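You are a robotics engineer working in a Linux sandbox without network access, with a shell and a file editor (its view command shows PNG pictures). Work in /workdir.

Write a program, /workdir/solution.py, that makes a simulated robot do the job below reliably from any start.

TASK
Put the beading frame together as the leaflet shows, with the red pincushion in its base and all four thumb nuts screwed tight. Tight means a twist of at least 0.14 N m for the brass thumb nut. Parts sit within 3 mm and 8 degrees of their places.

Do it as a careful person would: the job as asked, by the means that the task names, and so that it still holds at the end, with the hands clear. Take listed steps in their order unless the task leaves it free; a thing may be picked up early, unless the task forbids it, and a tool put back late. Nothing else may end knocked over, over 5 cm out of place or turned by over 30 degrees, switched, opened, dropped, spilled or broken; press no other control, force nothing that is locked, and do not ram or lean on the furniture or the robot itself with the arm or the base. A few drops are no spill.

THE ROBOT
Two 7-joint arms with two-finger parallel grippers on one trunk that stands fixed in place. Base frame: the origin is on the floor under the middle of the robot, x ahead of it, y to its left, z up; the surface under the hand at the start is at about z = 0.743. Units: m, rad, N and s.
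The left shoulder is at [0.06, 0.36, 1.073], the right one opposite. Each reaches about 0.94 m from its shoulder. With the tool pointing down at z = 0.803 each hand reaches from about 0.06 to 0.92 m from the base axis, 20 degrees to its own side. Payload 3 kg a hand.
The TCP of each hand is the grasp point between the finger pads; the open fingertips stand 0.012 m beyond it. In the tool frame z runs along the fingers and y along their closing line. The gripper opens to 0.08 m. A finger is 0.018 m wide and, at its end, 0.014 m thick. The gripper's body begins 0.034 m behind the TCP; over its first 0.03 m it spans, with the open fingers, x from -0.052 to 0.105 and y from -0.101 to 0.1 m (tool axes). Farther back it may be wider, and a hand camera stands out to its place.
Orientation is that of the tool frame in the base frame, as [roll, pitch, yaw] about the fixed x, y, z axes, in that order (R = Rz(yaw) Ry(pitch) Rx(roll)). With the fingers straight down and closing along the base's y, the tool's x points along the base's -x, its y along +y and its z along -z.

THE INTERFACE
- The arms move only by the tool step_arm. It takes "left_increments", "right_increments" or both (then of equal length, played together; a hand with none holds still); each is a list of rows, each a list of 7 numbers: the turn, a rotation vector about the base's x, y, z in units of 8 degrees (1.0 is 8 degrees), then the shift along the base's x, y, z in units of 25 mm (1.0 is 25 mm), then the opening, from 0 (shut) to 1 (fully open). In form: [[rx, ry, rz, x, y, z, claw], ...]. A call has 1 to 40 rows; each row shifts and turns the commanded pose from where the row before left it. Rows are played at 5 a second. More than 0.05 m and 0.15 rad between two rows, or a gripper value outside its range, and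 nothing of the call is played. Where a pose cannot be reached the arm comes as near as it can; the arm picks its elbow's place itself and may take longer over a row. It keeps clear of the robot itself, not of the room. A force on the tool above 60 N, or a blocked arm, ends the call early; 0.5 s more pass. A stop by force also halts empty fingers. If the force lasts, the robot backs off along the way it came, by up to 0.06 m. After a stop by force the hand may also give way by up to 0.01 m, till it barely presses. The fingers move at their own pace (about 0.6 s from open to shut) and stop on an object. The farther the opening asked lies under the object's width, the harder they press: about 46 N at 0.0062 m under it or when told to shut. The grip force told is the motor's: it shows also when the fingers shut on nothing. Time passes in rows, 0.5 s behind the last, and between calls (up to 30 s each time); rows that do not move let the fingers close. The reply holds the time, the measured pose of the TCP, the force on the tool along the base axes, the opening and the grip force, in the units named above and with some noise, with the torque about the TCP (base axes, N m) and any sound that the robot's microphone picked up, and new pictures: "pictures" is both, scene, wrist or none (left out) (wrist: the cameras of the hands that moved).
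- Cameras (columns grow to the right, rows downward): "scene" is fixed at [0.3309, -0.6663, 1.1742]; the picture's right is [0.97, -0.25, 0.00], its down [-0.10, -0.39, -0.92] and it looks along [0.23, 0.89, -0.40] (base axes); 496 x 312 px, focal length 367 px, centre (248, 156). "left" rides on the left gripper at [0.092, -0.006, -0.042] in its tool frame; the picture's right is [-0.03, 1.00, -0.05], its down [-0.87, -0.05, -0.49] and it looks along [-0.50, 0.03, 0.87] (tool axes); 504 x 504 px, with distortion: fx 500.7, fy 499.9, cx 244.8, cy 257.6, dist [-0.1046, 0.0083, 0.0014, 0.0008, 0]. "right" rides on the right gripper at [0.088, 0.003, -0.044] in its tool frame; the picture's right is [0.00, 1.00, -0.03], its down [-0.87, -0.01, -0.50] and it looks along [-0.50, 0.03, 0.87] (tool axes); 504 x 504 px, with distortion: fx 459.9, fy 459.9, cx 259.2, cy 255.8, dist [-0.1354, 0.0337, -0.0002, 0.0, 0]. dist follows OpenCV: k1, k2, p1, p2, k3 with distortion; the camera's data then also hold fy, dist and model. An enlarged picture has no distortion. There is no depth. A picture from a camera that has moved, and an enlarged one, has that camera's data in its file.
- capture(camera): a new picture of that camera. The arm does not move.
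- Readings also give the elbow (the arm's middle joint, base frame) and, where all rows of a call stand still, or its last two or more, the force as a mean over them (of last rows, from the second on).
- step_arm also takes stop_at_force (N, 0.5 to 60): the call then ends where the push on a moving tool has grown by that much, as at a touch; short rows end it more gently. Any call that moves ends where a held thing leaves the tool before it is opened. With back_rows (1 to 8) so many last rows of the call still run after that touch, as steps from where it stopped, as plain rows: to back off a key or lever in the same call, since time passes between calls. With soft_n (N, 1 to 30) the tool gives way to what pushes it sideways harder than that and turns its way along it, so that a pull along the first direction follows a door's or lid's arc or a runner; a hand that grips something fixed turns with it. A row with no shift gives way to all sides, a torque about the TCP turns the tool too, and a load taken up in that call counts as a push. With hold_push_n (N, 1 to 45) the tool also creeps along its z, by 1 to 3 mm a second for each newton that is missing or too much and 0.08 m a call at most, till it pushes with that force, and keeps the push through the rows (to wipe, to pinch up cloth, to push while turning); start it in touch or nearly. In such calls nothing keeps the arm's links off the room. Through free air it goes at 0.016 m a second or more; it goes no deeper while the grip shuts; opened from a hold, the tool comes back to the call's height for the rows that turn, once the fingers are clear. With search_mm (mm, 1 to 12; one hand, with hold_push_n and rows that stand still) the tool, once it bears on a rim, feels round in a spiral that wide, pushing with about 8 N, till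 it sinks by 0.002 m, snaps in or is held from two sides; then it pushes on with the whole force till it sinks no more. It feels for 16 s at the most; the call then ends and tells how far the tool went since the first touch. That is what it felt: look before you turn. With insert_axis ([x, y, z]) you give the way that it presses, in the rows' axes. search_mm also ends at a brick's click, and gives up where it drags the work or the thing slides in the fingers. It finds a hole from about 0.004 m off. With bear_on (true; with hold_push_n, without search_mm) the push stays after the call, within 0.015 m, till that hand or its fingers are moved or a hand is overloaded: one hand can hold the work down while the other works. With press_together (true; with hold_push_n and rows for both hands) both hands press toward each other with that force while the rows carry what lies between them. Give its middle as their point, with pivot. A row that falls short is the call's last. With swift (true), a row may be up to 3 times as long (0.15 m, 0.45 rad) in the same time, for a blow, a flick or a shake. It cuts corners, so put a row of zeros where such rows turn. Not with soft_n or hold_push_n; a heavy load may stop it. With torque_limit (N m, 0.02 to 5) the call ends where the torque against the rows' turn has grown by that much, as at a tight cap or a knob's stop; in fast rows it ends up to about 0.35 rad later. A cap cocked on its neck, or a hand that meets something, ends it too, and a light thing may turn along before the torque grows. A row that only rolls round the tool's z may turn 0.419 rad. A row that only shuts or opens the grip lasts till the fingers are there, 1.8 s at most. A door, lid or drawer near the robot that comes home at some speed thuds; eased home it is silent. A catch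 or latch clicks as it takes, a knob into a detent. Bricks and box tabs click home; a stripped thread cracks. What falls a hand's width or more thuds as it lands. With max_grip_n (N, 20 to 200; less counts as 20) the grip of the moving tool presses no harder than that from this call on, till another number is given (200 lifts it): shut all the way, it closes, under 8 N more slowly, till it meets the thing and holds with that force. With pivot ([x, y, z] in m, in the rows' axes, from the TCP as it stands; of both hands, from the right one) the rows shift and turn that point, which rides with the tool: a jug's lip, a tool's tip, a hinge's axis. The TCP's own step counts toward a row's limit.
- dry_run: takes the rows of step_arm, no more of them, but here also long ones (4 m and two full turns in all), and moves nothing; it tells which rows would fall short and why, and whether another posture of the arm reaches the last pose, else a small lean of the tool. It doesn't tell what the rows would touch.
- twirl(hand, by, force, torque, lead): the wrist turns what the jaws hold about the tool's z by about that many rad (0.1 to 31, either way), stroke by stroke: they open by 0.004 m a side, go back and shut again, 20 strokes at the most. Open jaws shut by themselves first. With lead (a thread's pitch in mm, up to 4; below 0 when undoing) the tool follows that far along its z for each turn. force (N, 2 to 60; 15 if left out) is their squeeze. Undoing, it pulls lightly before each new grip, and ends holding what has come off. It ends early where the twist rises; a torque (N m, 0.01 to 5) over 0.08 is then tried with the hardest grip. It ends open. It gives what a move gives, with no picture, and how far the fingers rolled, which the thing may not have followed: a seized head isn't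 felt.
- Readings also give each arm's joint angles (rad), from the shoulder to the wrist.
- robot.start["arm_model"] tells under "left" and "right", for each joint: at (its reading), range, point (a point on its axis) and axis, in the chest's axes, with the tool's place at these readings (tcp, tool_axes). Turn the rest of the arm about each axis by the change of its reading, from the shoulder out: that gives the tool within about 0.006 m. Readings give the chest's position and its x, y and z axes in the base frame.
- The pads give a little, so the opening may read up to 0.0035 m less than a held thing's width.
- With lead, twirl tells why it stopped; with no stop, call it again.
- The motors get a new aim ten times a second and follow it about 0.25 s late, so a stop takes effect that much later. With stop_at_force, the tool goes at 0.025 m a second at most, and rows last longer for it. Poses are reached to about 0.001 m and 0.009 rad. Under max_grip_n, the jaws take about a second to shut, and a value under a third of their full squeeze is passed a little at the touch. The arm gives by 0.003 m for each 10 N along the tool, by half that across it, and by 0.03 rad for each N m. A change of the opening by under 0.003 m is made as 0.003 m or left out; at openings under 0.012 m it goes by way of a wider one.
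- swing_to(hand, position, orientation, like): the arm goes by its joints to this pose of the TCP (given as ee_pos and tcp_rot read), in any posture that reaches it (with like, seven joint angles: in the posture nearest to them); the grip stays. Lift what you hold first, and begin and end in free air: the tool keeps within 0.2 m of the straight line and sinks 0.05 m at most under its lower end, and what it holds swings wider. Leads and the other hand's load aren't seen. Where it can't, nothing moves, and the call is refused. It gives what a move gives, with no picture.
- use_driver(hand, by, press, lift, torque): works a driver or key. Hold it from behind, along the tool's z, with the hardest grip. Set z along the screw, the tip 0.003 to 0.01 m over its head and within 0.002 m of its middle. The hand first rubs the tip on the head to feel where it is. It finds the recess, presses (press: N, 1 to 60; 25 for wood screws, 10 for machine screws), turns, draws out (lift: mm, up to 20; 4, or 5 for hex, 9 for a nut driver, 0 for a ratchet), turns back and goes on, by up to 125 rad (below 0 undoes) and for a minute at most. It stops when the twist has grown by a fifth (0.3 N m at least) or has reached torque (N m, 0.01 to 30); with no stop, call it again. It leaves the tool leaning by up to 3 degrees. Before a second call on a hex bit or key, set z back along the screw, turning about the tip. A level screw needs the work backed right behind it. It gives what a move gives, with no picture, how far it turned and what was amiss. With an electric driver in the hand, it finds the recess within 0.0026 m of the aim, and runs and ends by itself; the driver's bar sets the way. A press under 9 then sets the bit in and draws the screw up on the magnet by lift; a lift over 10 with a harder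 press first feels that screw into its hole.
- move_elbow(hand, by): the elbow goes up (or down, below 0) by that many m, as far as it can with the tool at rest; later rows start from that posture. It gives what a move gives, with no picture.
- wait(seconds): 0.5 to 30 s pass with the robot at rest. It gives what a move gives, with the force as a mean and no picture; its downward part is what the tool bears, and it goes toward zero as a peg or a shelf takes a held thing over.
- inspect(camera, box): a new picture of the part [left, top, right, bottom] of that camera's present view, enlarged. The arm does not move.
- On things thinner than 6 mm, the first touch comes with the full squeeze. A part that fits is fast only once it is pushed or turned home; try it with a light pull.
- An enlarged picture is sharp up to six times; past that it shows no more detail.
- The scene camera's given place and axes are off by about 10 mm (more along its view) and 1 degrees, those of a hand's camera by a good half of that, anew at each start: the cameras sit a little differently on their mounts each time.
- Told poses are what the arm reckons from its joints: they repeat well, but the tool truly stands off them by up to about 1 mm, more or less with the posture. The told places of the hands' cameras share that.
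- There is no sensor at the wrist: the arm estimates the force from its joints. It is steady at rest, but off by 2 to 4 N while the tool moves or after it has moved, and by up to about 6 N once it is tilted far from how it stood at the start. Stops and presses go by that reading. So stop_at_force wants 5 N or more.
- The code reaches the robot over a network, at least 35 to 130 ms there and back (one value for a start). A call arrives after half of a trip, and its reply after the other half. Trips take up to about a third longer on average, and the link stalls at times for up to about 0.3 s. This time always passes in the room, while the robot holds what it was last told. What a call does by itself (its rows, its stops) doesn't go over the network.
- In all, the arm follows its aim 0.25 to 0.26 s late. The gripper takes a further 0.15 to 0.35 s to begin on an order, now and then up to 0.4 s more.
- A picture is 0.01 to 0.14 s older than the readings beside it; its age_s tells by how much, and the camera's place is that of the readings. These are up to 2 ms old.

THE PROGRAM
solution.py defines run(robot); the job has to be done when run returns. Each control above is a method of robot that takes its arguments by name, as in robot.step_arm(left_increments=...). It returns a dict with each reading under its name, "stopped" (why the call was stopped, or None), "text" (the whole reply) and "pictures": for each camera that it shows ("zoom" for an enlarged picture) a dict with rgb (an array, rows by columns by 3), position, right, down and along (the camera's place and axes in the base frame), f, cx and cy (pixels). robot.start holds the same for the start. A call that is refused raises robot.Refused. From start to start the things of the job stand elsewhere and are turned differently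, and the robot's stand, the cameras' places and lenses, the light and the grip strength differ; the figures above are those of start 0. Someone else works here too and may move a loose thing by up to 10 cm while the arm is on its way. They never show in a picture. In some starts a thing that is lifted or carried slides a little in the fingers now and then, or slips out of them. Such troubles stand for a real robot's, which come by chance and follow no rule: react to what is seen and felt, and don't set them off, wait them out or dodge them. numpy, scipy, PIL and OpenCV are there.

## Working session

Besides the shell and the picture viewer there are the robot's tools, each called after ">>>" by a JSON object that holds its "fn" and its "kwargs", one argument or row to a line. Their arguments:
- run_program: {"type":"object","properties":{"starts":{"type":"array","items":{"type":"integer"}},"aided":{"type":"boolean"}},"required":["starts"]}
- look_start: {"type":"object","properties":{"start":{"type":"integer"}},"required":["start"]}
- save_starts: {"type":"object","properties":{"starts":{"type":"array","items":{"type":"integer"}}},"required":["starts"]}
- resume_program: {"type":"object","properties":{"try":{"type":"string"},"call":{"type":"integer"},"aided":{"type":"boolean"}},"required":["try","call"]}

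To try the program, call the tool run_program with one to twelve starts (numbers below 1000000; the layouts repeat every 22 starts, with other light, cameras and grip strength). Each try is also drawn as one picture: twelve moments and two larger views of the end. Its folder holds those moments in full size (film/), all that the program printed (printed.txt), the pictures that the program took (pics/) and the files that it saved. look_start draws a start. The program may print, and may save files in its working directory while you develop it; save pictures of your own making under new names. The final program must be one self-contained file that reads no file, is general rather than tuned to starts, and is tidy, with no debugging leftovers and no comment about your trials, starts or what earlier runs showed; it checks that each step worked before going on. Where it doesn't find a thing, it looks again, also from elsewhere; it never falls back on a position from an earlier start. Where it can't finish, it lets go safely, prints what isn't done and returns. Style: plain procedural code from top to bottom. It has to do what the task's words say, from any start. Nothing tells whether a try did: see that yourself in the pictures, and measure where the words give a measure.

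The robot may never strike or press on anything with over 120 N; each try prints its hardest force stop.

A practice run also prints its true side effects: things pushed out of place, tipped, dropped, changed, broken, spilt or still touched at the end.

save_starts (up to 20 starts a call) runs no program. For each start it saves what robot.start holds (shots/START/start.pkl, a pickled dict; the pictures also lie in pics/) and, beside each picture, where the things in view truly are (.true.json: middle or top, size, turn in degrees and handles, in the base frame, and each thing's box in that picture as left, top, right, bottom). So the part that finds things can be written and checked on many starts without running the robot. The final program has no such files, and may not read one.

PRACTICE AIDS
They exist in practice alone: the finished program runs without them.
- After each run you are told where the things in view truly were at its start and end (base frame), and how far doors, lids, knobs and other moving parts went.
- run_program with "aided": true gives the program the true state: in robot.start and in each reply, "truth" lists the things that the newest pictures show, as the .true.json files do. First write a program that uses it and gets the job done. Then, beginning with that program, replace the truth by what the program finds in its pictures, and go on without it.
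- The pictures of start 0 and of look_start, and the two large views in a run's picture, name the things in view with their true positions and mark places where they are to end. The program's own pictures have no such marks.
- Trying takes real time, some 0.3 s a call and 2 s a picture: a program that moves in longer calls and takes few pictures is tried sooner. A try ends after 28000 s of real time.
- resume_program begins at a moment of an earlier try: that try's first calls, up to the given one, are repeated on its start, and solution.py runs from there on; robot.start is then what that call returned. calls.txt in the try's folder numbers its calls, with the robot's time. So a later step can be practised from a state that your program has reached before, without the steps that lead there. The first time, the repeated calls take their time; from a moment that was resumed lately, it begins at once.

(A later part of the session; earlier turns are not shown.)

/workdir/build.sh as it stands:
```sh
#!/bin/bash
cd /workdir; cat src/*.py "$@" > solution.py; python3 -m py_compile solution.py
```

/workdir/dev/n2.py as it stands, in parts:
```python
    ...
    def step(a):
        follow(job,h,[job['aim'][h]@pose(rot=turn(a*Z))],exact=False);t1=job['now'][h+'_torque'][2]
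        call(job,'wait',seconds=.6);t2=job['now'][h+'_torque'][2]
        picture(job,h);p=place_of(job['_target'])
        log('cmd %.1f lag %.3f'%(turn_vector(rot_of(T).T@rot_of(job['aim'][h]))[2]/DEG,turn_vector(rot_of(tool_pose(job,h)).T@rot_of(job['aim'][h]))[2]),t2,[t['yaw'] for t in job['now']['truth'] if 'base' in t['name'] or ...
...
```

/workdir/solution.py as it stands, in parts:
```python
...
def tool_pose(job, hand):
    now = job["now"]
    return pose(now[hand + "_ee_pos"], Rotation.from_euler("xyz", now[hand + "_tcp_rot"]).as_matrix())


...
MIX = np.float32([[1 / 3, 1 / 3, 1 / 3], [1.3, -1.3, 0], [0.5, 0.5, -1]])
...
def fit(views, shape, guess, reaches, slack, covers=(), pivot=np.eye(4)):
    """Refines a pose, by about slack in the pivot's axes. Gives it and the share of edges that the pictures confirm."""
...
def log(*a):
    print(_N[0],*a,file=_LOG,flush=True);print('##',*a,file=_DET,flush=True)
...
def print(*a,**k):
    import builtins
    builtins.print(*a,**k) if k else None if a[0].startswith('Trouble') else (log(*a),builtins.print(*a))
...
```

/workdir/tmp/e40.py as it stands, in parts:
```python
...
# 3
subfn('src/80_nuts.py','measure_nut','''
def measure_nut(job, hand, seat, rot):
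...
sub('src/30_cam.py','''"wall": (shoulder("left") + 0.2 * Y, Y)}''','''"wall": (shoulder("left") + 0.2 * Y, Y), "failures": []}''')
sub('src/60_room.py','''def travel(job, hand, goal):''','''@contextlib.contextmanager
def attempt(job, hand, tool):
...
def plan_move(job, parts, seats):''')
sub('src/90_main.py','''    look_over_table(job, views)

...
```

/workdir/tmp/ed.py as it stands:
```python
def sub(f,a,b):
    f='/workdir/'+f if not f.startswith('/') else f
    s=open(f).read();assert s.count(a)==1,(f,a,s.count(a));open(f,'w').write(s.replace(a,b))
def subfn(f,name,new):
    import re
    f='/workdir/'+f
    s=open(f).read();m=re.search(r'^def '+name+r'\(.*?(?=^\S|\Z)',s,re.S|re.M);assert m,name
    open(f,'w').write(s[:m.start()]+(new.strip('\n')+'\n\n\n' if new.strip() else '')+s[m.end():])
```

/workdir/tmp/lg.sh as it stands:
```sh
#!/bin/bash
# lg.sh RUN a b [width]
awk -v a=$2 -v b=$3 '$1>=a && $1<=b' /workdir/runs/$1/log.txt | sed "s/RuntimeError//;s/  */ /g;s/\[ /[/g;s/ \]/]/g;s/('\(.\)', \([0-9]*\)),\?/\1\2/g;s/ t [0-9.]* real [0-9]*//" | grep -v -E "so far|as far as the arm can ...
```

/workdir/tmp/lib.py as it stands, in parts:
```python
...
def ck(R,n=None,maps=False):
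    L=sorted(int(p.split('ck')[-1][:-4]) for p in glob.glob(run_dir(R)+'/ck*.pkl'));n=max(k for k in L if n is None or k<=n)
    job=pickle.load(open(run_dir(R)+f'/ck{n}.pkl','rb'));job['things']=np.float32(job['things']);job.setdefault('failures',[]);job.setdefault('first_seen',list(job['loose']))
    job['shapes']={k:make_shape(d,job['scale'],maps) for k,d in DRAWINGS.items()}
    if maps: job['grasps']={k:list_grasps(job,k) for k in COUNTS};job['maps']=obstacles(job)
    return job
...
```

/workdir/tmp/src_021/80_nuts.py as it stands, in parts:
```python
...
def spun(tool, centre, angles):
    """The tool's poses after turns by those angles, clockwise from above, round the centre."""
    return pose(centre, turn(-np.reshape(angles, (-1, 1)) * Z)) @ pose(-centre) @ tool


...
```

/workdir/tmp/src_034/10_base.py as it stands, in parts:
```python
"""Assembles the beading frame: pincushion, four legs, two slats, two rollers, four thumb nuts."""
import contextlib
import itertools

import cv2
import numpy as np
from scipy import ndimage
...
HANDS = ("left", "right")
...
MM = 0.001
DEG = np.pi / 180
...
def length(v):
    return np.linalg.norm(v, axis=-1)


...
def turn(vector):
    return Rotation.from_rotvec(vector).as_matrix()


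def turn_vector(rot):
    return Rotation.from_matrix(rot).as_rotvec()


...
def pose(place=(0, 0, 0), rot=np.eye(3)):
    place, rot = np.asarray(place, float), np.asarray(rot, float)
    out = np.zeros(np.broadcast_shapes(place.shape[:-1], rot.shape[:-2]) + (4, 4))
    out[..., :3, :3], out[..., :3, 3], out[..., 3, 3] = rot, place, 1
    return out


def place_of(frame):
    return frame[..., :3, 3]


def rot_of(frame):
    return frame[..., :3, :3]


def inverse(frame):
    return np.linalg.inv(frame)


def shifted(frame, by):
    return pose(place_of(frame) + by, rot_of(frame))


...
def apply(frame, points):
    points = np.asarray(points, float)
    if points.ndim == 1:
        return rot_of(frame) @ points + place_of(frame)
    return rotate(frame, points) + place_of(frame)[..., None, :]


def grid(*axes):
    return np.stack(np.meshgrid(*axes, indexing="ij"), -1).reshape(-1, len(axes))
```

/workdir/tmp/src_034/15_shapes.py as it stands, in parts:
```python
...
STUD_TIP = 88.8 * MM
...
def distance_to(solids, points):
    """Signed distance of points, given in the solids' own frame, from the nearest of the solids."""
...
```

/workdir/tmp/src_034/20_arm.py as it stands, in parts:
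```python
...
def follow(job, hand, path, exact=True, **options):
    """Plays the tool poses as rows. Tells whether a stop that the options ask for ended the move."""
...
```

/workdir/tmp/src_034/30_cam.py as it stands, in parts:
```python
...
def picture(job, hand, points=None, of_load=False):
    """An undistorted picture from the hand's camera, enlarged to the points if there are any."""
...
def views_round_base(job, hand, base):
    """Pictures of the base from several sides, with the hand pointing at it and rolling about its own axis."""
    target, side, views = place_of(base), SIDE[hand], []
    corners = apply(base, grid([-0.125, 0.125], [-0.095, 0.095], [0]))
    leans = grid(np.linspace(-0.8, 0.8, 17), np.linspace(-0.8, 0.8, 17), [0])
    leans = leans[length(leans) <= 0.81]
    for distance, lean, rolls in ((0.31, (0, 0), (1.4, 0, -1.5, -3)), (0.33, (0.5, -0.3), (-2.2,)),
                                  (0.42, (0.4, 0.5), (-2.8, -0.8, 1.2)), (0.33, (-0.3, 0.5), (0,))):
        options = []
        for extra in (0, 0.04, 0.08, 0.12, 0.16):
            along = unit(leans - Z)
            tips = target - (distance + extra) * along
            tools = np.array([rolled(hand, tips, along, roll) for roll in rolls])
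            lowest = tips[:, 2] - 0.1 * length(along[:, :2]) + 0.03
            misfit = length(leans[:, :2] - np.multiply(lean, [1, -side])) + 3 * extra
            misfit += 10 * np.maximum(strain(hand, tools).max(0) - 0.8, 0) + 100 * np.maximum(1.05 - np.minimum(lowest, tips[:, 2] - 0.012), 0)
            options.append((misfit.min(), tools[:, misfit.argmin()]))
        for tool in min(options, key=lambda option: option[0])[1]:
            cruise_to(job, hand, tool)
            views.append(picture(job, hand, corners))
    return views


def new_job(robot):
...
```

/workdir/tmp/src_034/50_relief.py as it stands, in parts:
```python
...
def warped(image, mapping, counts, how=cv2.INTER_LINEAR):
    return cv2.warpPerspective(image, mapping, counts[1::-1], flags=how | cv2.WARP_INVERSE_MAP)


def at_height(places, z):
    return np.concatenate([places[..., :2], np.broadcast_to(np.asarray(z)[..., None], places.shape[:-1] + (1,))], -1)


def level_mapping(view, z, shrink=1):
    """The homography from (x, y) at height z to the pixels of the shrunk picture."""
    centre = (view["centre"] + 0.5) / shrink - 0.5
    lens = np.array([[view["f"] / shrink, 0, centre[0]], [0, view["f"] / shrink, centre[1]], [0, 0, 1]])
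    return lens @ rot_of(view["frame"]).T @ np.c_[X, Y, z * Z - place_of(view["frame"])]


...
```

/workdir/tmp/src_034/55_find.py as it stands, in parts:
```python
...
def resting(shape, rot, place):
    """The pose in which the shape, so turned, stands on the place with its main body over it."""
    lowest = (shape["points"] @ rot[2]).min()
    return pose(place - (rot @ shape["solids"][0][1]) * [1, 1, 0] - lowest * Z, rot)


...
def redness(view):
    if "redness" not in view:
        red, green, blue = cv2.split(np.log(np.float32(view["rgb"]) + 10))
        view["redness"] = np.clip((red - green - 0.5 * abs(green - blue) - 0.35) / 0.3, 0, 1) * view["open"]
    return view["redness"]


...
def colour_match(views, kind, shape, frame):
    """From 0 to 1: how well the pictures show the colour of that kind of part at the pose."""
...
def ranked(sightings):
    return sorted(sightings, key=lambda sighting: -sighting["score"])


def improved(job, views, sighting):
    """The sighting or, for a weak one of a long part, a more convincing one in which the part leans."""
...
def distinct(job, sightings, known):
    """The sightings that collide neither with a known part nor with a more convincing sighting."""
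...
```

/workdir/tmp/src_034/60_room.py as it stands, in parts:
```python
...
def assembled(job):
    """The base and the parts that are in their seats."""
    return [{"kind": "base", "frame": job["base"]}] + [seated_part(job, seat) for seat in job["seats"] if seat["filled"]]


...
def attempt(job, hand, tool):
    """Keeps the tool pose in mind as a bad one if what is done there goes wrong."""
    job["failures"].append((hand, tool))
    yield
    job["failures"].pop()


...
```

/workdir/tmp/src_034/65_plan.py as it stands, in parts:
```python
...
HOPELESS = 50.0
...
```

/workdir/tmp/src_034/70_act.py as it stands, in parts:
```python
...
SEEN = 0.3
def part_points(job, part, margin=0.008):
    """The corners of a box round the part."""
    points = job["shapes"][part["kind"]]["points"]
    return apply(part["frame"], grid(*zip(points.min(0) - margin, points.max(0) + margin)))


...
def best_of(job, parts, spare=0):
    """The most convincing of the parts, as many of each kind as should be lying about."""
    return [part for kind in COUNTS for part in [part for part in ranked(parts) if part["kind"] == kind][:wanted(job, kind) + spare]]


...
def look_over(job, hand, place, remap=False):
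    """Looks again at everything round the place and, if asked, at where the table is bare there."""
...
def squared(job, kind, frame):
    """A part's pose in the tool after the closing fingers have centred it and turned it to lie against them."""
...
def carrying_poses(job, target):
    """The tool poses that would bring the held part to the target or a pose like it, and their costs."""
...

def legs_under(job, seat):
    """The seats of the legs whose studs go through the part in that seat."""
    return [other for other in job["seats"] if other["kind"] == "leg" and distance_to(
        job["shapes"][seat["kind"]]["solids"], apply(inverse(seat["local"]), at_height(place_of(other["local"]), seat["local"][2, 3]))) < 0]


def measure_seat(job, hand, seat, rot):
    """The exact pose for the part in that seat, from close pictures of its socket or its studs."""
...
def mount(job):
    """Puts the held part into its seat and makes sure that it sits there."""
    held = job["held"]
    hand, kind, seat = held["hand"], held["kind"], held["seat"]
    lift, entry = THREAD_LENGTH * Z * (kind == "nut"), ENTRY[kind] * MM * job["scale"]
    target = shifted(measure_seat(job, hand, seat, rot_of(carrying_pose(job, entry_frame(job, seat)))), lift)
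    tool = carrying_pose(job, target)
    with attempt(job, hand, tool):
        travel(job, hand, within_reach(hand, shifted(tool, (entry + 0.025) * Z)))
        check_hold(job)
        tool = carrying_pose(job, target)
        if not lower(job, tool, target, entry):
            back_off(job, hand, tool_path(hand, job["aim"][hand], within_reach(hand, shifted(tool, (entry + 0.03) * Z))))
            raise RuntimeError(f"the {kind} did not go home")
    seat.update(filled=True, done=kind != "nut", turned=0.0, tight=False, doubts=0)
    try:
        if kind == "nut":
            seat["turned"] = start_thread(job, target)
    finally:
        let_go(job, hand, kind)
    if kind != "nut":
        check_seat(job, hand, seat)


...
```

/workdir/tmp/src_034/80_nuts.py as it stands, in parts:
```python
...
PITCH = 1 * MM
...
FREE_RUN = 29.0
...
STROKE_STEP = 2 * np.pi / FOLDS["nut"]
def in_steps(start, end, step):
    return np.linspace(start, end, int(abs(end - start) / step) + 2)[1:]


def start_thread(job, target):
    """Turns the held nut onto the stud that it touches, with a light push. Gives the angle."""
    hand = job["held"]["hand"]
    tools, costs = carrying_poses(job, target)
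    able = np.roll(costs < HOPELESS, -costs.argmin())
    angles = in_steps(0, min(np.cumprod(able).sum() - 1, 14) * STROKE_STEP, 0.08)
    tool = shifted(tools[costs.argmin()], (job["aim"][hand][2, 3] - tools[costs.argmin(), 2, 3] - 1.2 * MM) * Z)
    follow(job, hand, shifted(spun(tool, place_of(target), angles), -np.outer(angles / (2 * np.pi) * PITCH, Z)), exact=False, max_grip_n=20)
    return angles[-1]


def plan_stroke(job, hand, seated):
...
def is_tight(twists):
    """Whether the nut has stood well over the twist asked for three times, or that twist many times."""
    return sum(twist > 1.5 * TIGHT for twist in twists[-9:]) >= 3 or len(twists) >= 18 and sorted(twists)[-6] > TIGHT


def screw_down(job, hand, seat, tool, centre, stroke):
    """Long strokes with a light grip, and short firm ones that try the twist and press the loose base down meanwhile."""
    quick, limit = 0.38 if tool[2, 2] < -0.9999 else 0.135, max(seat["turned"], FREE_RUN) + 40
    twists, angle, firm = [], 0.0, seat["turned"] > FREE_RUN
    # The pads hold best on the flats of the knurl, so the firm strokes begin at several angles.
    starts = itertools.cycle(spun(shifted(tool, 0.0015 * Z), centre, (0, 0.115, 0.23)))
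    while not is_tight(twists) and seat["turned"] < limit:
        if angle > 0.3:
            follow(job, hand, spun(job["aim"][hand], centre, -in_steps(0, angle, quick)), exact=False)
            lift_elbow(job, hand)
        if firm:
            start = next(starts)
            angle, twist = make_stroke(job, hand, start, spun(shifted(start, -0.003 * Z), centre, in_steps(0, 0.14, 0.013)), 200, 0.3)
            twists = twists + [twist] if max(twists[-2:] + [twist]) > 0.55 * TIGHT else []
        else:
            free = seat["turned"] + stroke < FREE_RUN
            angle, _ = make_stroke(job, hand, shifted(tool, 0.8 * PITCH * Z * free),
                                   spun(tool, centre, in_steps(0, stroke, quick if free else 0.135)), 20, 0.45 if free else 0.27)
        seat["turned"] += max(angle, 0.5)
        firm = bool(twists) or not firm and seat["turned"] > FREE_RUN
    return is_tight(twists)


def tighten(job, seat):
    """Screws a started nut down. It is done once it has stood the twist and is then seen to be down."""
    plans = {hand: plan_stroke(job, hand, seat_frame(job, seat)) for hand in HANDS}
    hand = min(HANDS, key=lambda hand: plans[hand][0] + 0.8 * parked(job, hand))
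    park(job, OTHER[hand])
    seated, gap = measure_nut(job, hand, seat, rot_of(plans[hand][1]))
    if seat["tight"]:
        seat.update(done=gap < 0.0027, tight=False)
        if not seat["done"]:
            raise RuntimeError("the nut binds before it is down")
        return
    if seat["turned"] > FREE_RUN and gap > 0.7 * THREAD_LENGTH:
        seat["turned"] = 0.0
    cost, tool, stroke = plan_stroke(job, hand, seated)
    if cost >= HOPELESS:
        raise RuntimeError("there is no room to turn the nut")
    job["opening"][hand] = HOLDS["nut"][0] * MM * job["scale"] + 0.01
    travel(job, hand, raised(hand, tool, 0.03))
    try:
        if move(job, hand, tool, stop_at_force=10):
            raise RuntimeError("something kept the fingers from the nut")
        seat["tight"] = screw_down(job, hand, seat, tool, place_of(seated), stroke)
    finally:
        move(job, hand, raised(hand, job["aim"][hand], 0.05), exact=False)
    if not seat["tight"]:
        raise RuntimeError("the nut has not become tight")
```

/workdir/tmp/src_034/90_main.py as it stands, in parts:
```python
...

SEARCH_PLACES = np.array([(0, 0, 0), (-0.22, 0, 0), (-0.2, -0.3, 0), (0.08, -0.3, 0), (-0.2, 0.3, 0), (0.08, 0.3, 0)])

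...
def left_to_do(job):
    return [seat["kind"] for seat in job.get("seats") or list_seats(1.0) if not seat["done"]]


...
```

View /workdir/tmp/a.png

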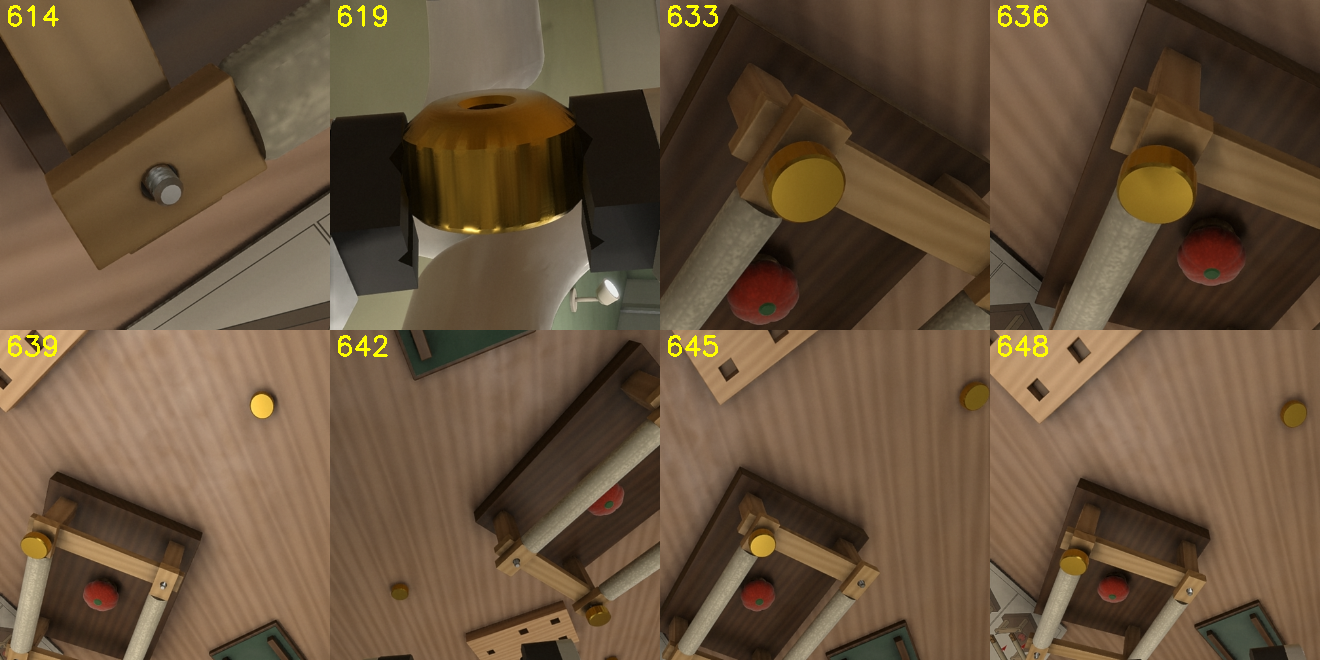

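```bash
cd /workdir/tmp && cat > e43.py <<'E'
from ed import *
sub('src/60_room.py','''    job["failures"].append((hand, tool))
    yield
    job["failures"].pop()
''','''    try:
        yield
    except RuntimeError:
        job["failures"].append((hand, tool))
        raise
''')
subfn('src/80_nuts.py','start_thread','''
def start_thread(job, target):
    """Turns the held nut onto the stud that it touches, with a light push. Gives the angle."""
    hand = job["held"]["hand"]
    tools, costs = carrying_poses(job, target)
    present = length(turn_vector(rot_of(tools) @ rot_of(job["aim"][hand]).T)).argmin()
    angles = in_steps(0, np.cumprod(np.roll(costs < HOPELESS, -present)[1:15]).sum() * STROKE_STEP, 0.08)
    tool = shifted(tools[present], (job["aim"][hand][2, 3] - tools[present, 2, 3] - 1.2 * MM) * Z)
    follow(job, hand, shifted(spun(tool, place_of(target), angles), -np.outer(angles / (2 * np.pi) * PITCH, Z)), exact=False, max_grip_n=20)
    return angles[-1]
''')
sub('src/80_nuts.py','''    if cost >= HOPELESS:
        raise''','''    if cost >= HOPELESS:
        look_over(job, hand, place_of(seated), remap=True)
        raise''')
E
python e43.py; python det.py 034_start142 712 745 | cut -c1-150;  python det.py 034_start142 1088 1112 | cut -c1-150
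```

```text
712 1010.6 l {1} [708.8 236.3 858.8] F [1.1 0.5 0.1] Tz -0.11 w 0.0357
713 1013.6 l {12} [708.9 235.9 859.6] F [0.9 -0.7 -1.1] Tz -0.04 w 0.0357
714 1014.4 l {1} [709. 236.1 859.5] F [0.9 -0.4 -1.1] Tz -0.05 w 0.0357
715 1016.2 l {1 g: 20} [709. 236. 859.5] F [0.8 -0.4 -0.9] Tz -0.05 w 0.0249
716 1023.2 l {32 tq: 0.27} [708.6 236.4 859.2] F [1.5 2.8 0.8] Tz -0.09 w 0.0249
717 1024.4 l {1} [708.6 236.3 859.2] F [0.8 1.2 0.5] Tz -0.1 w 0.0357
718 1027.5 l {12} [709. 236.7 859.8] F [2.0 0.7 -0.1] Tz -0.09 w 0.0357
719 1028.3 l {1} [708.8 236.6 860.7] F [1.6 0.4 -0.6] Tz -0.1 w 0.0357
720 1029.5 l {1 g: 200} [708.8 236.6 860.7] F [1.9 0.3 -0.5] Tz -0.1 w 0.0237
721 1032.3 l {11 tq: 0.3} [709.5 235.4 860.8] F [-1.0 2.2 4.8] Tz -0.08 w 0.0237
722 1033.9 l {1} [709.4 235.3 860.8] F [0.8 1.1 -0.8] Tz -0.08 w 0.0357
723 1034.9 l {2} [709.4 235.8 859.6] F [0.0 1.5 -1.7] Tz -0.11 w 0.0357
724 1035.8 l {1} [708.4 235.9 859.5] F [0.4 0.9 -1.6] Tz -0.11 w 0.0357
725 1037.7 l {1 g: 20} [708.5 235.9 859.5] F [0.3 0.9 -1.7] Tz -0.11 w 0.0243
726 1041.9 l {32 tq: 0.27} [708.5 235. 859.3] F [0.3 1.0 -0.5] Tz -0.09 w 0.0243 [stopped in row 14 the torque grew by the amount asked
727 1043.1 l {1} [708.4 235. 859.3] F [0.2 0.5 -0.7] Tz -0.1 w 0.0354
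728 1046.7 l {15} [709.9 236.5 859. ] F [1.1 -0.5 0.2] Tz -0.11 w 0.0354
729 1047.7 l {2} [708.4 235.6 861.5] F [0.8 0.0 0.0] Tz -0.03 w 0.0354
730 1048.5 l {1} [708.8 236.8 861.5] F [0.7 -0.5 0.3] Tz -0.07 w 0.0354
731 1049.7 l {1 g: 200} [708.8 236.8 861.6] F [0.6 -0.8 0.5] Tz -0.05 w 0.0237
732 1053.9 l {11 tq: 0.3} [709.3 236.9 861.5] F [0.3 -0.8 0.6] Tz 0.2 w 0.0237 [stopped in row 11 the torque grew by the amount asked
733 1055.1 l {1} [709.3 236.9 861.5] F [0.3 -0.1 0.0] Tz -0.02 w 0.0357
734 1056.0 l {1} [709.2 235.7 861.5] F [0.3 0.3 -0.1] Tz -0.05 w 0.0357
735 1057.2 l {1 g: 200} [709.2 235.7 861.5] F [0.2 0.4 -0.3] Tz -0.05 w 0.0237
736 1060.3 l {11 tq: 0.3} [709.6 235.8 861.5] F [0.4 0.3 0.0] Tz 0.18 w 0.0237 [stopped in row 11 the torque grew by the amount asked
737 1061.3 l {1} [709.6 235.8 861.5] F [0.2 0.7 -0.2] Tz -0.06 w 0.0357
738 1062.9 l {4} [708.9 236. 861.6] F [0.1 -0.2 0.0] Tz -0.12 w 0.0357
739 1064.1 l {1 g: 200} [708.8 235.9 861.6] F [-0.1 -0.2 0.1] Tz -0.1 w 0.0237
740 1066.8 l {11 tq: 0.3} [708.8 235.8 861.6] F [1.0 0.1 1.2] Tz 0.17 w 0.0237 [stopped in row 8 the torque grew by the amount asked
741 1068.0 l {1} [708.6 235.6 861.5] F [1.2 -0.1 -0.2] Tz -0.07 w 0.0357
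742 1069.2 l {2} [708.8 236.2 911.6] F [1.0 0.0 -1.3] Tz -0.08 w 0.0357
743 1071.0 l {5} [671.4 248. 914.3] F [1.3 -0.4 0.0] Tz -0.05 w 0.0357
1088 1684.5 l {1} [600.9 226.8 862.1] F [-0.5 0.9 -1.1] Tz -0.01 w 0.0351
1089 1685.3 l {1} [601.2 226.9 861.3] F [-0.5 0.9 -1.1] Tz -0.02 w 0.0351
1090 1686.5 l {1 g: 200} [601.1 226.9 861.3] F [-0.2 1.1 -1.0] Tz -0.02 w 0.024
1091 1689.4 l {11 tq: 0.3} [601.3 226.9 861.3] F [-0.2 0.5 -0.4] Tz 0.17 w 0.024 [stopped in row 8 the torque grew by the amount asked
1092 1690.6 l {1} [601.3 226.9 861.2] F [-0.2 0.7 -1.1] Tz -0.07 w 0.0351
1093 1691.9 l {3} [601.2 226.4 861.5] F [0.8 0.8 -0.9] Tz -0.09 w 0.0351
1094 1693.1 l {1 g: 200} [601.2 226.4 861.5] F [0.8 0.8 -1.2] Tz -0.07 w 0.0237
1095 1696.1 l {11 tq: 0.3} [601.3 226.7 861.5] F [0.4 0.3 -0.6] Tz 0.14 w 0.0237 [stopped in row 7 the torque grew by the amount asked
1096 1697.3 l {1} [601.3 226.8 861.5] F [0.6 1.0 -1.2] Tz -0.13 w 0.0357
1097 1698.4 l {2} [601.3 226.5 911.4] F [-0.8 0.7 -1.4] Tz -0.13 w 0.0357
1098 1699.5 l {2} [627.7 200.6 953.7] F [0.0 0.5 -1.9] Tz -0.24 w 0.0357
1101 1702.1 l {2} [591.7 246. 942.1] F [-0.8 0.6 1.1] Tz -0.06 w 0.0357
1104 1704.8 swing l {hand: left position: [0.591728008356035 0.24590821447173417 0.9421209194224737] orientation: [3.1415926372355427 2.78472802595075
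1105 1706.8 l {7} [569.4 274.3 989.7] F [-0.1 0.6 -1.4] Tz -0.07 w 0.0357
1106 1709.0 l {7} [546.9 303.3 1037.5] F [-0.9 0.0 -1.9] Tz -0.16 w 0.0357
1107 1711.0 l {7} [524.6 331.9 1084.5] F [-1.2 -0.6 -0.9] Tz -0.08 w 0.0357
1108 1712.1 swing l {hand: left position: [0.523516230313523 0.33208210174455804 1.0843860141837267] orientation: [3.02656780635222 0.2723083274045184
1109 1713.9 l {6} [504.4 356.4 1125.1] F [-2.0 1.5 -1.9] Tz -0.15 w 0.0357
1110 1714.9 swing l {hand: left position: [0.5040271508728054 0.3567032123939363 1.1250331841155132] orientation: [2.828135378017813 0.217280296952235
1111 1716.7 l {6} [484.7 381.1 1165.6] F [-2.0 -0.4 -2.2] Tz 0.0 w 0.0357
1112 1717.7 swing l {hand: left position: [0.48453807143208766 0.38132432304331454 1.1656803540472997] orientation: [2.678947551901236 0.0316399175508
```

```bash
cd /workdir && tmp/lg.sh 034_start154 845 935 130; echo; tmp/lg.sh 034_start154 1015 1185 130; echo;  tmp/lg.sh 034_start171 505 720 130
```

```text
850 examine nut [1. -0.5 -0.8] tilt 0 0.64
850 TAKE nut left [534.5 -239. 758.7] cost 0.9 tilt 7 open 38 
857 ! stopped in row 6 (left hand): the held thing left the tool; the commanded pose is now the measured one
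857 TROUBLE ('the nut left the fingers')
872 stock [623.4 154.8 768.] 0.9309 [n66 n64]
885 examine nut [0.8 -0.1 1.7] tilt 180 0.49
885 TAKE nut left [500.1 -251.5 742.4] cost 50.3 tilt 180 open 50000 
885 TROUBLE ('the nut lies otherwise than it seemed')
899 examine nut [-0.1 -0.3 -1.] tilt 0 0.71
899 TAKE nut right [479.5 132. 756.6] cost 0.5 tilt 7 open 38 
911 hold [-0. -0.1 -0.2] [-0. 0. 0.] 0.68 w 0.0227
919 seat [657.2 53. 850.8] [0.5 0.1 -0.1] [0. 0. 0.] 0.56 0.64 tilt 7
923 hold [-0. 0.1 -0.3] [-0. 0. -0.] 0.65 w 0.0227
930 lower [0.2 -0.3 -0.7] [0.4 0.1 0.1]
932 started 3.7

1020 examine nut [-0.5 -0. 0.5] tilt 180 0.50
1020 TAKE nut right [501.5 -250.4 759.] cost 10.6 tilt 30 open 38 stopover
1032 hold [-0. 0.1 -0.] [-0. 0. 0.] 0.60 w 0.0231
1037 hold [0.3 0. -0.3] [0. -0. -0.] 0.71 w 0.0231
1055 examine nut [2.6 3.3 -0.6] tilt 89 0.43
1055 TAKE nut left [412.6 -2. 756.8] cost 4.3 tilt 44 open 38 
1066 hold [0.3 0.1 -0.3] [-0. -0. -0.] 0.50 w 0.0227
1068 ! heard: thud
1068 ! stopped in row 6 (left hand): the held thing left the tool; the commanded pose is now the measured one
1068 TROUBLE ('the nut left the fingers')
1083 stock [623.7 154.9 768.] 0.9309 [n58]
1093 examine nut [0.6 0.1 1.8] tilt 180 0.43
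1093 TAKE nut left [404.7 -93.7 742.6] cost 50.4 tilt 180 open 50000 
1093 TROUBLE ('the nut lies otherwise than it seemed')
1106 examine nut [-0.6 0. 0.3] tilt 180 0.46
1106 TAKE nut right [404.7 -91.5 759.] cost 10.3 tilt 30 open 38 stopover
1116 hold [0.1 -0. 0.2] [0. 0. -0.] 0.57 w 0.0227
1121 hold [0.6 0. -0.6] [-0. -0. 0.] 0.73 w 0.0227
1141 examine nut [-0.9 5.6 -0.9] tilt 90 0.40
1141 TAKE nut left [452.9 1.8 756.4] cost 4.6 tilt 45 open 38 
1155 hold [-0.1 -0. 0.1] [0. -0. -0.] 0.44 w 0.0231
1162 seat [707.3 222.4 850.3] [0.7 -0.4 -0.6] [0. 0. 0.] 0.51 0.50 tilt 45
1166 hold [-0.2 0.2 -0.2] [-0. -0. -0.] 0.54 w 0.0231
1173 lower [0.4 -0. -0.7] [0.2 0.1 -0.2]
1174 started 1.0
1182 nut left [-0.1 -0.2 -1.3] gap 5.3 turned 1.0 tilt 0

521 examine roller [0. -0.4 0.9] tilt 180 0.66
521 TAKE roller left [718.4 402.3 776.5] cost 50.5 tilt 172 open 50000 
521 TROUBLE ('the roller lies otherwise than it seemed')
547 examine roller [0.3 -0.5 0.6] tilt 0 0.75
547 TAKE roller left [720.2 365.4 781.7] cost 3.0 tilt 15 open 26 
558 hold [0. -0. -0.1] [-0.1 0. -0.] 0.75 w 0.02
569 seat [779.8 37.9 845.9] [-0.5 -0.5 -0.1] [0. 0. -0.] 0.65 0.63 tilt 15
573 hold [-0.3 0.2 0.9] [0.1 -0. 0.1] 0.89 w 0.02
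580 lower [1.1 -0.3 0.4] [-0.1 -0.1 -0.1]
588 sits [-1. 0.2 -1.2] [0. -0.6 -0.] 0.67
637 stock [721.7 57.2 773.9] 0.9483 [r83 n74 n74 n69 n63]
637 TROUBLE ('the roller cannot be brought to its place')
665 examine roller [0.4 0. -0.4] tilt 29 0.70
665 TAKE roller left [718.5 403.2 781.8] cost 1.2 tilt 14 open 35 
676 hold [0. 0.2 0.4] [0.1 -0. 0.] 0.67 w 0.02
687 seat [662.4 76.2 845.9] [-0.6 0.1 -0.1] [0. -0. -0.1] 0.74 0.67 tilt 15
691 hold [0. 0. -0.6] [-0.1 0. 0.] 0.76 w 0.02
698 lower [0. -0. 0.] [0.1 -0. 0.1]
706 sits [-1. -0.3 -0.] [0.2 0.3 -0.] 0.70
```

```bash
cd /workdir && cat build.sh && python - <<'E'
import re,glob
for f in sorted(glob.glob('src/*.py')):
    s=open(f).read().strip('\n');s=re.sub(r'\n{4,}','\n\n\n',s)
    open(f,'w').write(s+('\n' if '90_' in f else '\n\n\n'))
E
./build.sh; wc solution.py; awk 'length>140' solution.py | wc -l; python -m pyflakes solution.py 2>&1 | head; grep -n "#" solution.py | grep -v -- "-----" | cut -c1-170; python - <<'E'
import ast,re
s=open('/workdir/solution.py').read();t=ast.parse(s)
names=[n.name for n in t.body if isinstance(n,ast.FunctionDef)]+[x.id for n in t.body if isinstance(n,ast.Assign) for x in ast.walk(n.targets[0]) if isinstance(x,ast.Name)]
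print([n for n in names if len(re.findall(r'\b'+n+r'\b',s))<2], [n for n in set(names) if names.count(n)>1])
E
```

```text
#!/bin/bash
cd /workdir; cat src/*.py "$@" > solution.py; python3 -m py_compile solution.py
  2169  14487 114395 solution.py
13
python3.13: No module named pyflakes
103:# Millimetres at scale 1. Solids are (form, middle, half sizes). A "rod" runs along x; a "post" runs
104:# along z and has its lower and upper radius for half sizes.
105:# Holes are (form, middle of the rim, half width, side that it opens to).
709:    # Unknowns: the base and its scale, each hand's camera mount and joint offsets, and a little jitter per picture.
832:# The ways a part can rest: its turn from upright in degrees, and the number of headings worth trying.
836:# How far a fit may turn (rad) and shift (m) a part from its guess, in the part's own axes.
841:# How many turns about its own z leave a part looking the same; round parts are given 24.
1108:# Points on the gripper's body, on its camera and on the box opposite, in the tool's frame.
1212:    # The strip between the robot and the nearest bare cells is out of view, but also off the table.
1322:        # A nut that fell inside the frame would be out of the fingers' reach.
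1345:# Per kind, in millimetres and degrees: the width between the pads, the points to hold, how far the TCP may
1346:# stay short of them, the greatest lean about the closing line, and the turns about the part's length.
1354:# The turns from upright in which a part may be set down on the way, and in which it then comes to rest.
1406:            # The highest cells are mostly those that the pictures leave open, so they count little.
1436:        # There is room under these on the legs, and between the rails of their tray.
1793:# How far above its seat a part first meets its socket or stud, in millimetres.
1953:# A nut runs freely for more than this many radians before it meets the roller.
2039:    # The pads hold best on the flats of the knurl, so the firm strokes begin at several angles.
['run'] []
```

```bash
cd /workdir && awk 'length>138 {print FILENAME":"FNR": "$0}' src/*.py
```

```text
src/15_shapes.py:74:     points = np.vstack([middle + grid(*(np.linspace(-size, size, int(size / 0.0007) + 2) for size in half)) for _, middle, half in solids])
src/30_cam.py:131:             misfit += 10 * np.maximum(strain(hand, tools).max(0) - 0.8, 0) + 100 * np.maximum(1.05 - np.minimum(lowest, tips[:, 2] - 0.012), 0)
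src/50_relief.py:51:         view["small"] = np.dstack([cv2.GaussianBlur(np.log(shrunk + 20) @ MIX.T, (0, 0), 0.7), cv2.erode(cv2.resize(view["open"], shrunk.shape[1::-1]), np.ones((9, 9)))])
src/55_find.py:81:     return [pose(at_height(place, job["table"] + 0.02 * job["scale"]), turn(heading * DEG * Z)) for place in places for heading in (0, 30, 60)]
src/55_find.py:95:         total = sum(warped(np.dstack([redness(view), view["open"]]), level_mapping(view, job["table"] + rise) @ area["mapping"], area["counts"])
src/55_find.py:100:     return [at_height(cell_places(area)[cell], job["table"] + rises[level[cell]]) for cell in zip(*peaks(best, 21, 12)) if best[cell] > 0.06]
src/55_find.py:205:     return ranked([sighting, {"kind": kind, "frame": frame, "score": 0.65 * score * colour_match(near, kind, job["shapes"][kind], frame)}])[0]
src/55_find.py:259:         guesses += [resting(shape, rot, at_height(place, max(job["table"], place[2] + ((shape["points"] - middle) @ rot[2]).min()))) for rot in rots]
src/60_room.py:9:                       + [grid([x], [-17, -6, 6, 17], [z]) for x, z in ((50, -68), (72, -53), (83, -47), (94, -41), (102, -52), (109, -63))]
src/60_room.py:26:     for back, aside, rise in ((0, 0.01, 0), (0, 0.067, 0), (0.06, 0.075, 0.01), (0.12, 0.07, 0.02), (0.18, 0.05, 0.01), (0.23, 0, 0), (0.3, 0, 0)):
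src/70_act.py:49:     fresh = distinct(job, [found for found in sightings if found["kind"] != "base" and found["score"] > 0.7 * SEEN], assembled(job) + known)
src/70_act.py:165:     frame, score = fit([picture(job, hand, part_points(job, part))], job["shapes"][kind], part["frame"], (3, 2, 1, 1), [0.01] * 3 + [0.002] * 3)
src/70_act.py:173:     job["held"] = {"hand": hand, "kind": kind, "width": job["now"][hand + "_grip_width"], "seat": plan["seat"], "stopover": plan["stopover"],
src/70_act.py:268:         job["shapes"][seat["kind"]]["solids"], apply(inverse(seat["local"]), at_height(place_of(other["local"]), seat["local"][2, 3]))) < 0]
src/70_act.py:285:         found, score = pose(np.mean(tips, axis=0) + (seat["local"][2, 3] - STUD_TIP * scale) * Z, turn(spin * Z) @ rot_of(frame)), min(scores)
src/70_act.py:298:     found, score = fit(views, shape, guess, (5, 4, 3, 2, 1, 0.7), [0.02] * 3 + [0.004, 0.004, 0.002], () if rollers else covers, inverse(guess) @ leg @ tip)
src/70_act.py:344:     views = look_at(job, hand, [part_points(job, part)], rot_of(job["aim"][hand]), 2, nearest=0.26 if part["kind"] in ("slat", "roller") else 0.17)
src/80_nuts.py:21:     follow(job, hand, shifted(spun(tool, place_of(target), angles), -np.outer(angles / (2 * np.pi) * PITCH, Z)), exact=False, max_grip_n=20)
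```

```bash
cd /workdir/tmp && cat > e44.py <<'E'
from ed import *
sub('src/10_base.py','''"""Assembles the beading frame: pincushion, four legs, two slats, two rollers, four thumb nuts."""''',
'''"""Assembles the beading frame: pincushion, four legs, two slats, two rollers, four thumb nuts.

The hand cameras are calibrated on the base and then find the parts and whatever stands round them.
Each part is measured where it lies, in the fingers and in its seat; each nut is turned until it stands the twist.
A step that fails raises a RuntimeError, and the next step is chosen from what is seen then.
"""''')
sub('src/15_shapes.py','''for size in half)) for _, middle, half in solids])''','''for size in half))
                        for _, middle, half in solids])''')
sub('src/30_cam.py','''            lowest = tips[:, 2] - 0.1 * length(along[:, :2]) + 0.03
''','''            lowest = tips[:, 2] - np.maximum(0.1 * length(along[:, :2]) - 0.03, 0.012)
''')
sub('src/30_cam.py','np.minimum(lowest, tips[:, 2] - 0.012)','lowest')
sub('src/50_relief.py','''        view["small"] = np.dstack([cv2.GaussianBlur(np.log(shrunk + 20) @ MIX.T, (0, 0), 0.7), cv2.erode(cv2.resize(view["open"], shrunk.shape[1::-1]), np.ones((9, 9)))])
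''','''        usable = cv2.erode(cv2.resize(view["open"], shrunk.shape[1::-1]), np.ones((9, 9)))
        view["small"] = np.dstack([cv2.GaussianBlur(np.log(shrunk + 20) @ MIX.T, (0, 0), 0.7), usable])
''')
sub('src/55_find.py','''turn(heading * DEG * Z)) for place in places for''','''turn(heading * DEG * Z))
            for place in places for''')
sub('src/55_find.py','''        total = sum(warped(np.dstack([redness(view), view["open"]]), level_mapping(view, job["table"] + rise) @ area["mapping"], area["counts"])
                    for view in views)''','''        total = sum(warped(np.dstack([redness(view), view["open"]]),
                           level_mapping(view, job["table"] + rise) @ area["mapping"], area["counts"]) for view in views)''')
sub('src/55_find.py','''rises[level[cell]]) for cell''','''rises[level[cell]])
            for cell''')
sub('src/55_find.py','''    return ranked([sighting, {"kind": kind, "frame": frame, "score": 0.65 * score * colour_match(near, kind, job["shapes"][kind], frame)}])[0]''',
'''    score *= 0.65 * colour_match(near, kind, job["shapes"][kind], frame)
    return {"kind": kind, "frame": frame, "score": score} if score > sighting["score"] else sighting''')
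sub('src/55_find.py','''        guesses += [resting(shape, rot, at_height(place, max(job["table"], place[2] + ((shape["points"] - middle) @ rot[2]).min()))) for rot in rots]''',
'''        floors = [max(job["table"], place[2] + ((shape["points"] - middle) @ rot[2]).min()) for rot in rots]
        guesses += [resting(shape, rot, at_height(place, floor)) for rot, floor in zip(rots, floors)]''')
sub('src/60_room.py','''[grid([x], [-17, -6, 6, 17], [z]) for x, z in ((50''','''[grid([x], [-17, -6, 6, 17], [z])
                         for x, z in ((50''')
sub('src/60_room.py','''(0.12, 0.07, 0.02), (0.18''','''(0.12, 0.07, 0.02),
                              (0.18''')
sub('src/70_act.py','''    fresh = distinct(job, [found for found in sightings if found["kind"] != "base" and found["score"] > 0.7 * SEEN], assembled(job) + known)
    fresh = ranked(improved(job, views, found) for found in best_of(job, fresh, spare=2))''','''    fresh = [found for found in sightings if found["kind"] != "base" and found["score"] > 0.7 * SEEN]
    fresh = ranked(improved(job, views, found) for found in best_of(job, distinct(job, fresh, assembled(job) + known), spare=2))''')
sub('src/70_act.py','''    frame, score = fit([picture(job, hand, part_points(job, part))], job''','''    view = picture(job, hand, part_points(job, part))
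    frame, score = fit([view], job''')
sub('src/70_act.py','''"seat": plan["seat"], "stopover": plan["stopover"],
                   "frame": squared(job, kind, inverse(tool_pose(job, hand)) @ part["frame"]), "tries": 0}''','''"seat": plan["seat"], "tries": 0,
                   "frame": squared(job, kind, inverse(tool_pose(job, hand)) @ part["frame"]), "stopover": plan["stopover"]}''')
subfn('src/70_act.py','legs_under','''
def legs_under(job, seat):
    """The seats of the legs whose studs go through the part in that seat."""
    legs = [other for other in job["seats"] if other["kind"] == "leg"]
    studs = at_height(apply(inverse(seat["local"]), [place_of(leg["local"]) for leg in legs]), 0.0)
    return list(itertools.compress(legs, distance_to(job["shapes"][seat["kind"]]["solids"], studs) < 0))
''')
sub('src/70_act.py','''        found, score = pose(np.mean(tips, axis=0) + (seat["local"][2, 3] - STUD_TIP * scale) * Z, turn(spin * Z) @ rot_of(frame)), min(scores)''',
'''        found = pose(np.mean(tips, axis=0) + (seat["local"][2, 3] - STUD_TIP * scale) * Z, turn(spin * Z) @ rot_of(frame))
        score = min(scores)''')
sub('src/70_act.py','''[0.004, 0.004, 0.002], () if rollers''','''[0.004, 0.004, 0.002],
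                       () if rollers''')
sub('src/70_act.py','''rot_of(job["aim"][hand]), 2, nearest=0.26 if''','''rot_of(job["aim"][hand]), 2,
                    nearest=0.26 if''')
sub('src/80_nuts.py','''    follow(job, hand, shifted(spun(tool, place_of(target), angles), -np.outer(angles / (2 * np.pi) * PITCH, Z)), exact=False, max_grip_n=20)''',
'''    path = shifted(spun(tool, place_of(target), angles), -np.outer(angles / (2 * np.pi) * PITCH, Z))
    follow(job, hand, path, exact=False, max_grip_n=20)''')
subfn('src/90_main.py','run','''
def succeeds(step, job, *arguments):
    try:
        step(job, *arguments)
    except (RuntimeError, ValueError, job["robot"].Refused) as trouble:
        print(f"Trouble: {trouble}.")
        return False
    return True


def run(robot):
    job, troubles = new_job(robot), 0
    for _ in range(MOST_STEPS):
        if not left_to_do(job) or troubles >= MOST_TROUBLES:
            break
        troubles += not succeeds(next_step, job)
    for _ in range(3):
        if job["held"]:
            succeeds(set_aside, job)
    for hand in HANDS:
        succeeds(park, job, hand)
    print(f"Not done: {', '.join(left_to_do(job))}." if left_to_do(job) else "The frame is together and its four nuts are tight.")
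''')
sub('src/90_main.py','''SEARCH_PLACES = ''','''MOST_STEPS, MOST_TROUBLES = 180, 40
SEARCH_PLACES = ''')
sub('src/80_nuts.py','''        firm = bool(twists) or not firm and seat["turned"] > FREE_RUN
    return is_tight(twists)''','''        firm = bool(twists) or not firm and seat["turned"] > FREE_RUN
    return twists''')
sub('src/80_nuts.py','''that try the twist and press the loose base down meanwhile."""''','''that press the loose base down. Gives the twists of the firm ones."""''')
sub('src/80_nuts.py','''    if seat["tight"]:
        seat.update(done=gap < 0.0027, tight=False)
        if not seat["done"]:
            raise RuntimeError("the nut binds before it is down")
        return''','''    if is_tight(twists := seat["twists"]):
        seat.update(done=gap < 0.0027, twists=[])
        if not seat["done"]:
            raise RuntimeError("the nut binds before it is down")
        print(f"A nut is down and has stood {sorted(twists)[-3]:.2f} N m or more three times.")
        return''')
sub('src/80_nuts.py','seat["tight"] = screw_down','seat["twists"] = screw_down')
sub('src/80_nuts.py','if not seat["tight"]:','if not is_tight(seat["twists"]):')
sub('src/70_act.py','tight=False, doubts=0','twists=[], doubts=0')
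s=open('/workdir/src/90_main.py').read().rstrip('\n')+'\n';open('/workdir/src/90_main.py','w').write(s)
E
python e44.py; cd ..; ./build.sh; grep -n '"tight"' solution.py; awk 'length>138' solution.py | wc -l; cd tmp; cat > q24.py <<'E'
from lib import *
job=ck('034_start133',300,True)
print([[job['seats'].index(l) if 0 else [k for k,s in enumerate(job['seats']) if s is l][0] for l in legs_under(job,s)] for s in job['seats'][5:]])
E
python q24.py
```

```text
0
[[1, 2], [3, 4], [1, 3], [2, 4], [1], [2], [3], [4]]
```

```bash
cd /workdir && cp -r src tmp/src_035 && ./build.sh && md5sum solution.py
```

```text
e4af91087d4b928187c258a2bc5d2d5b  solution.py
```

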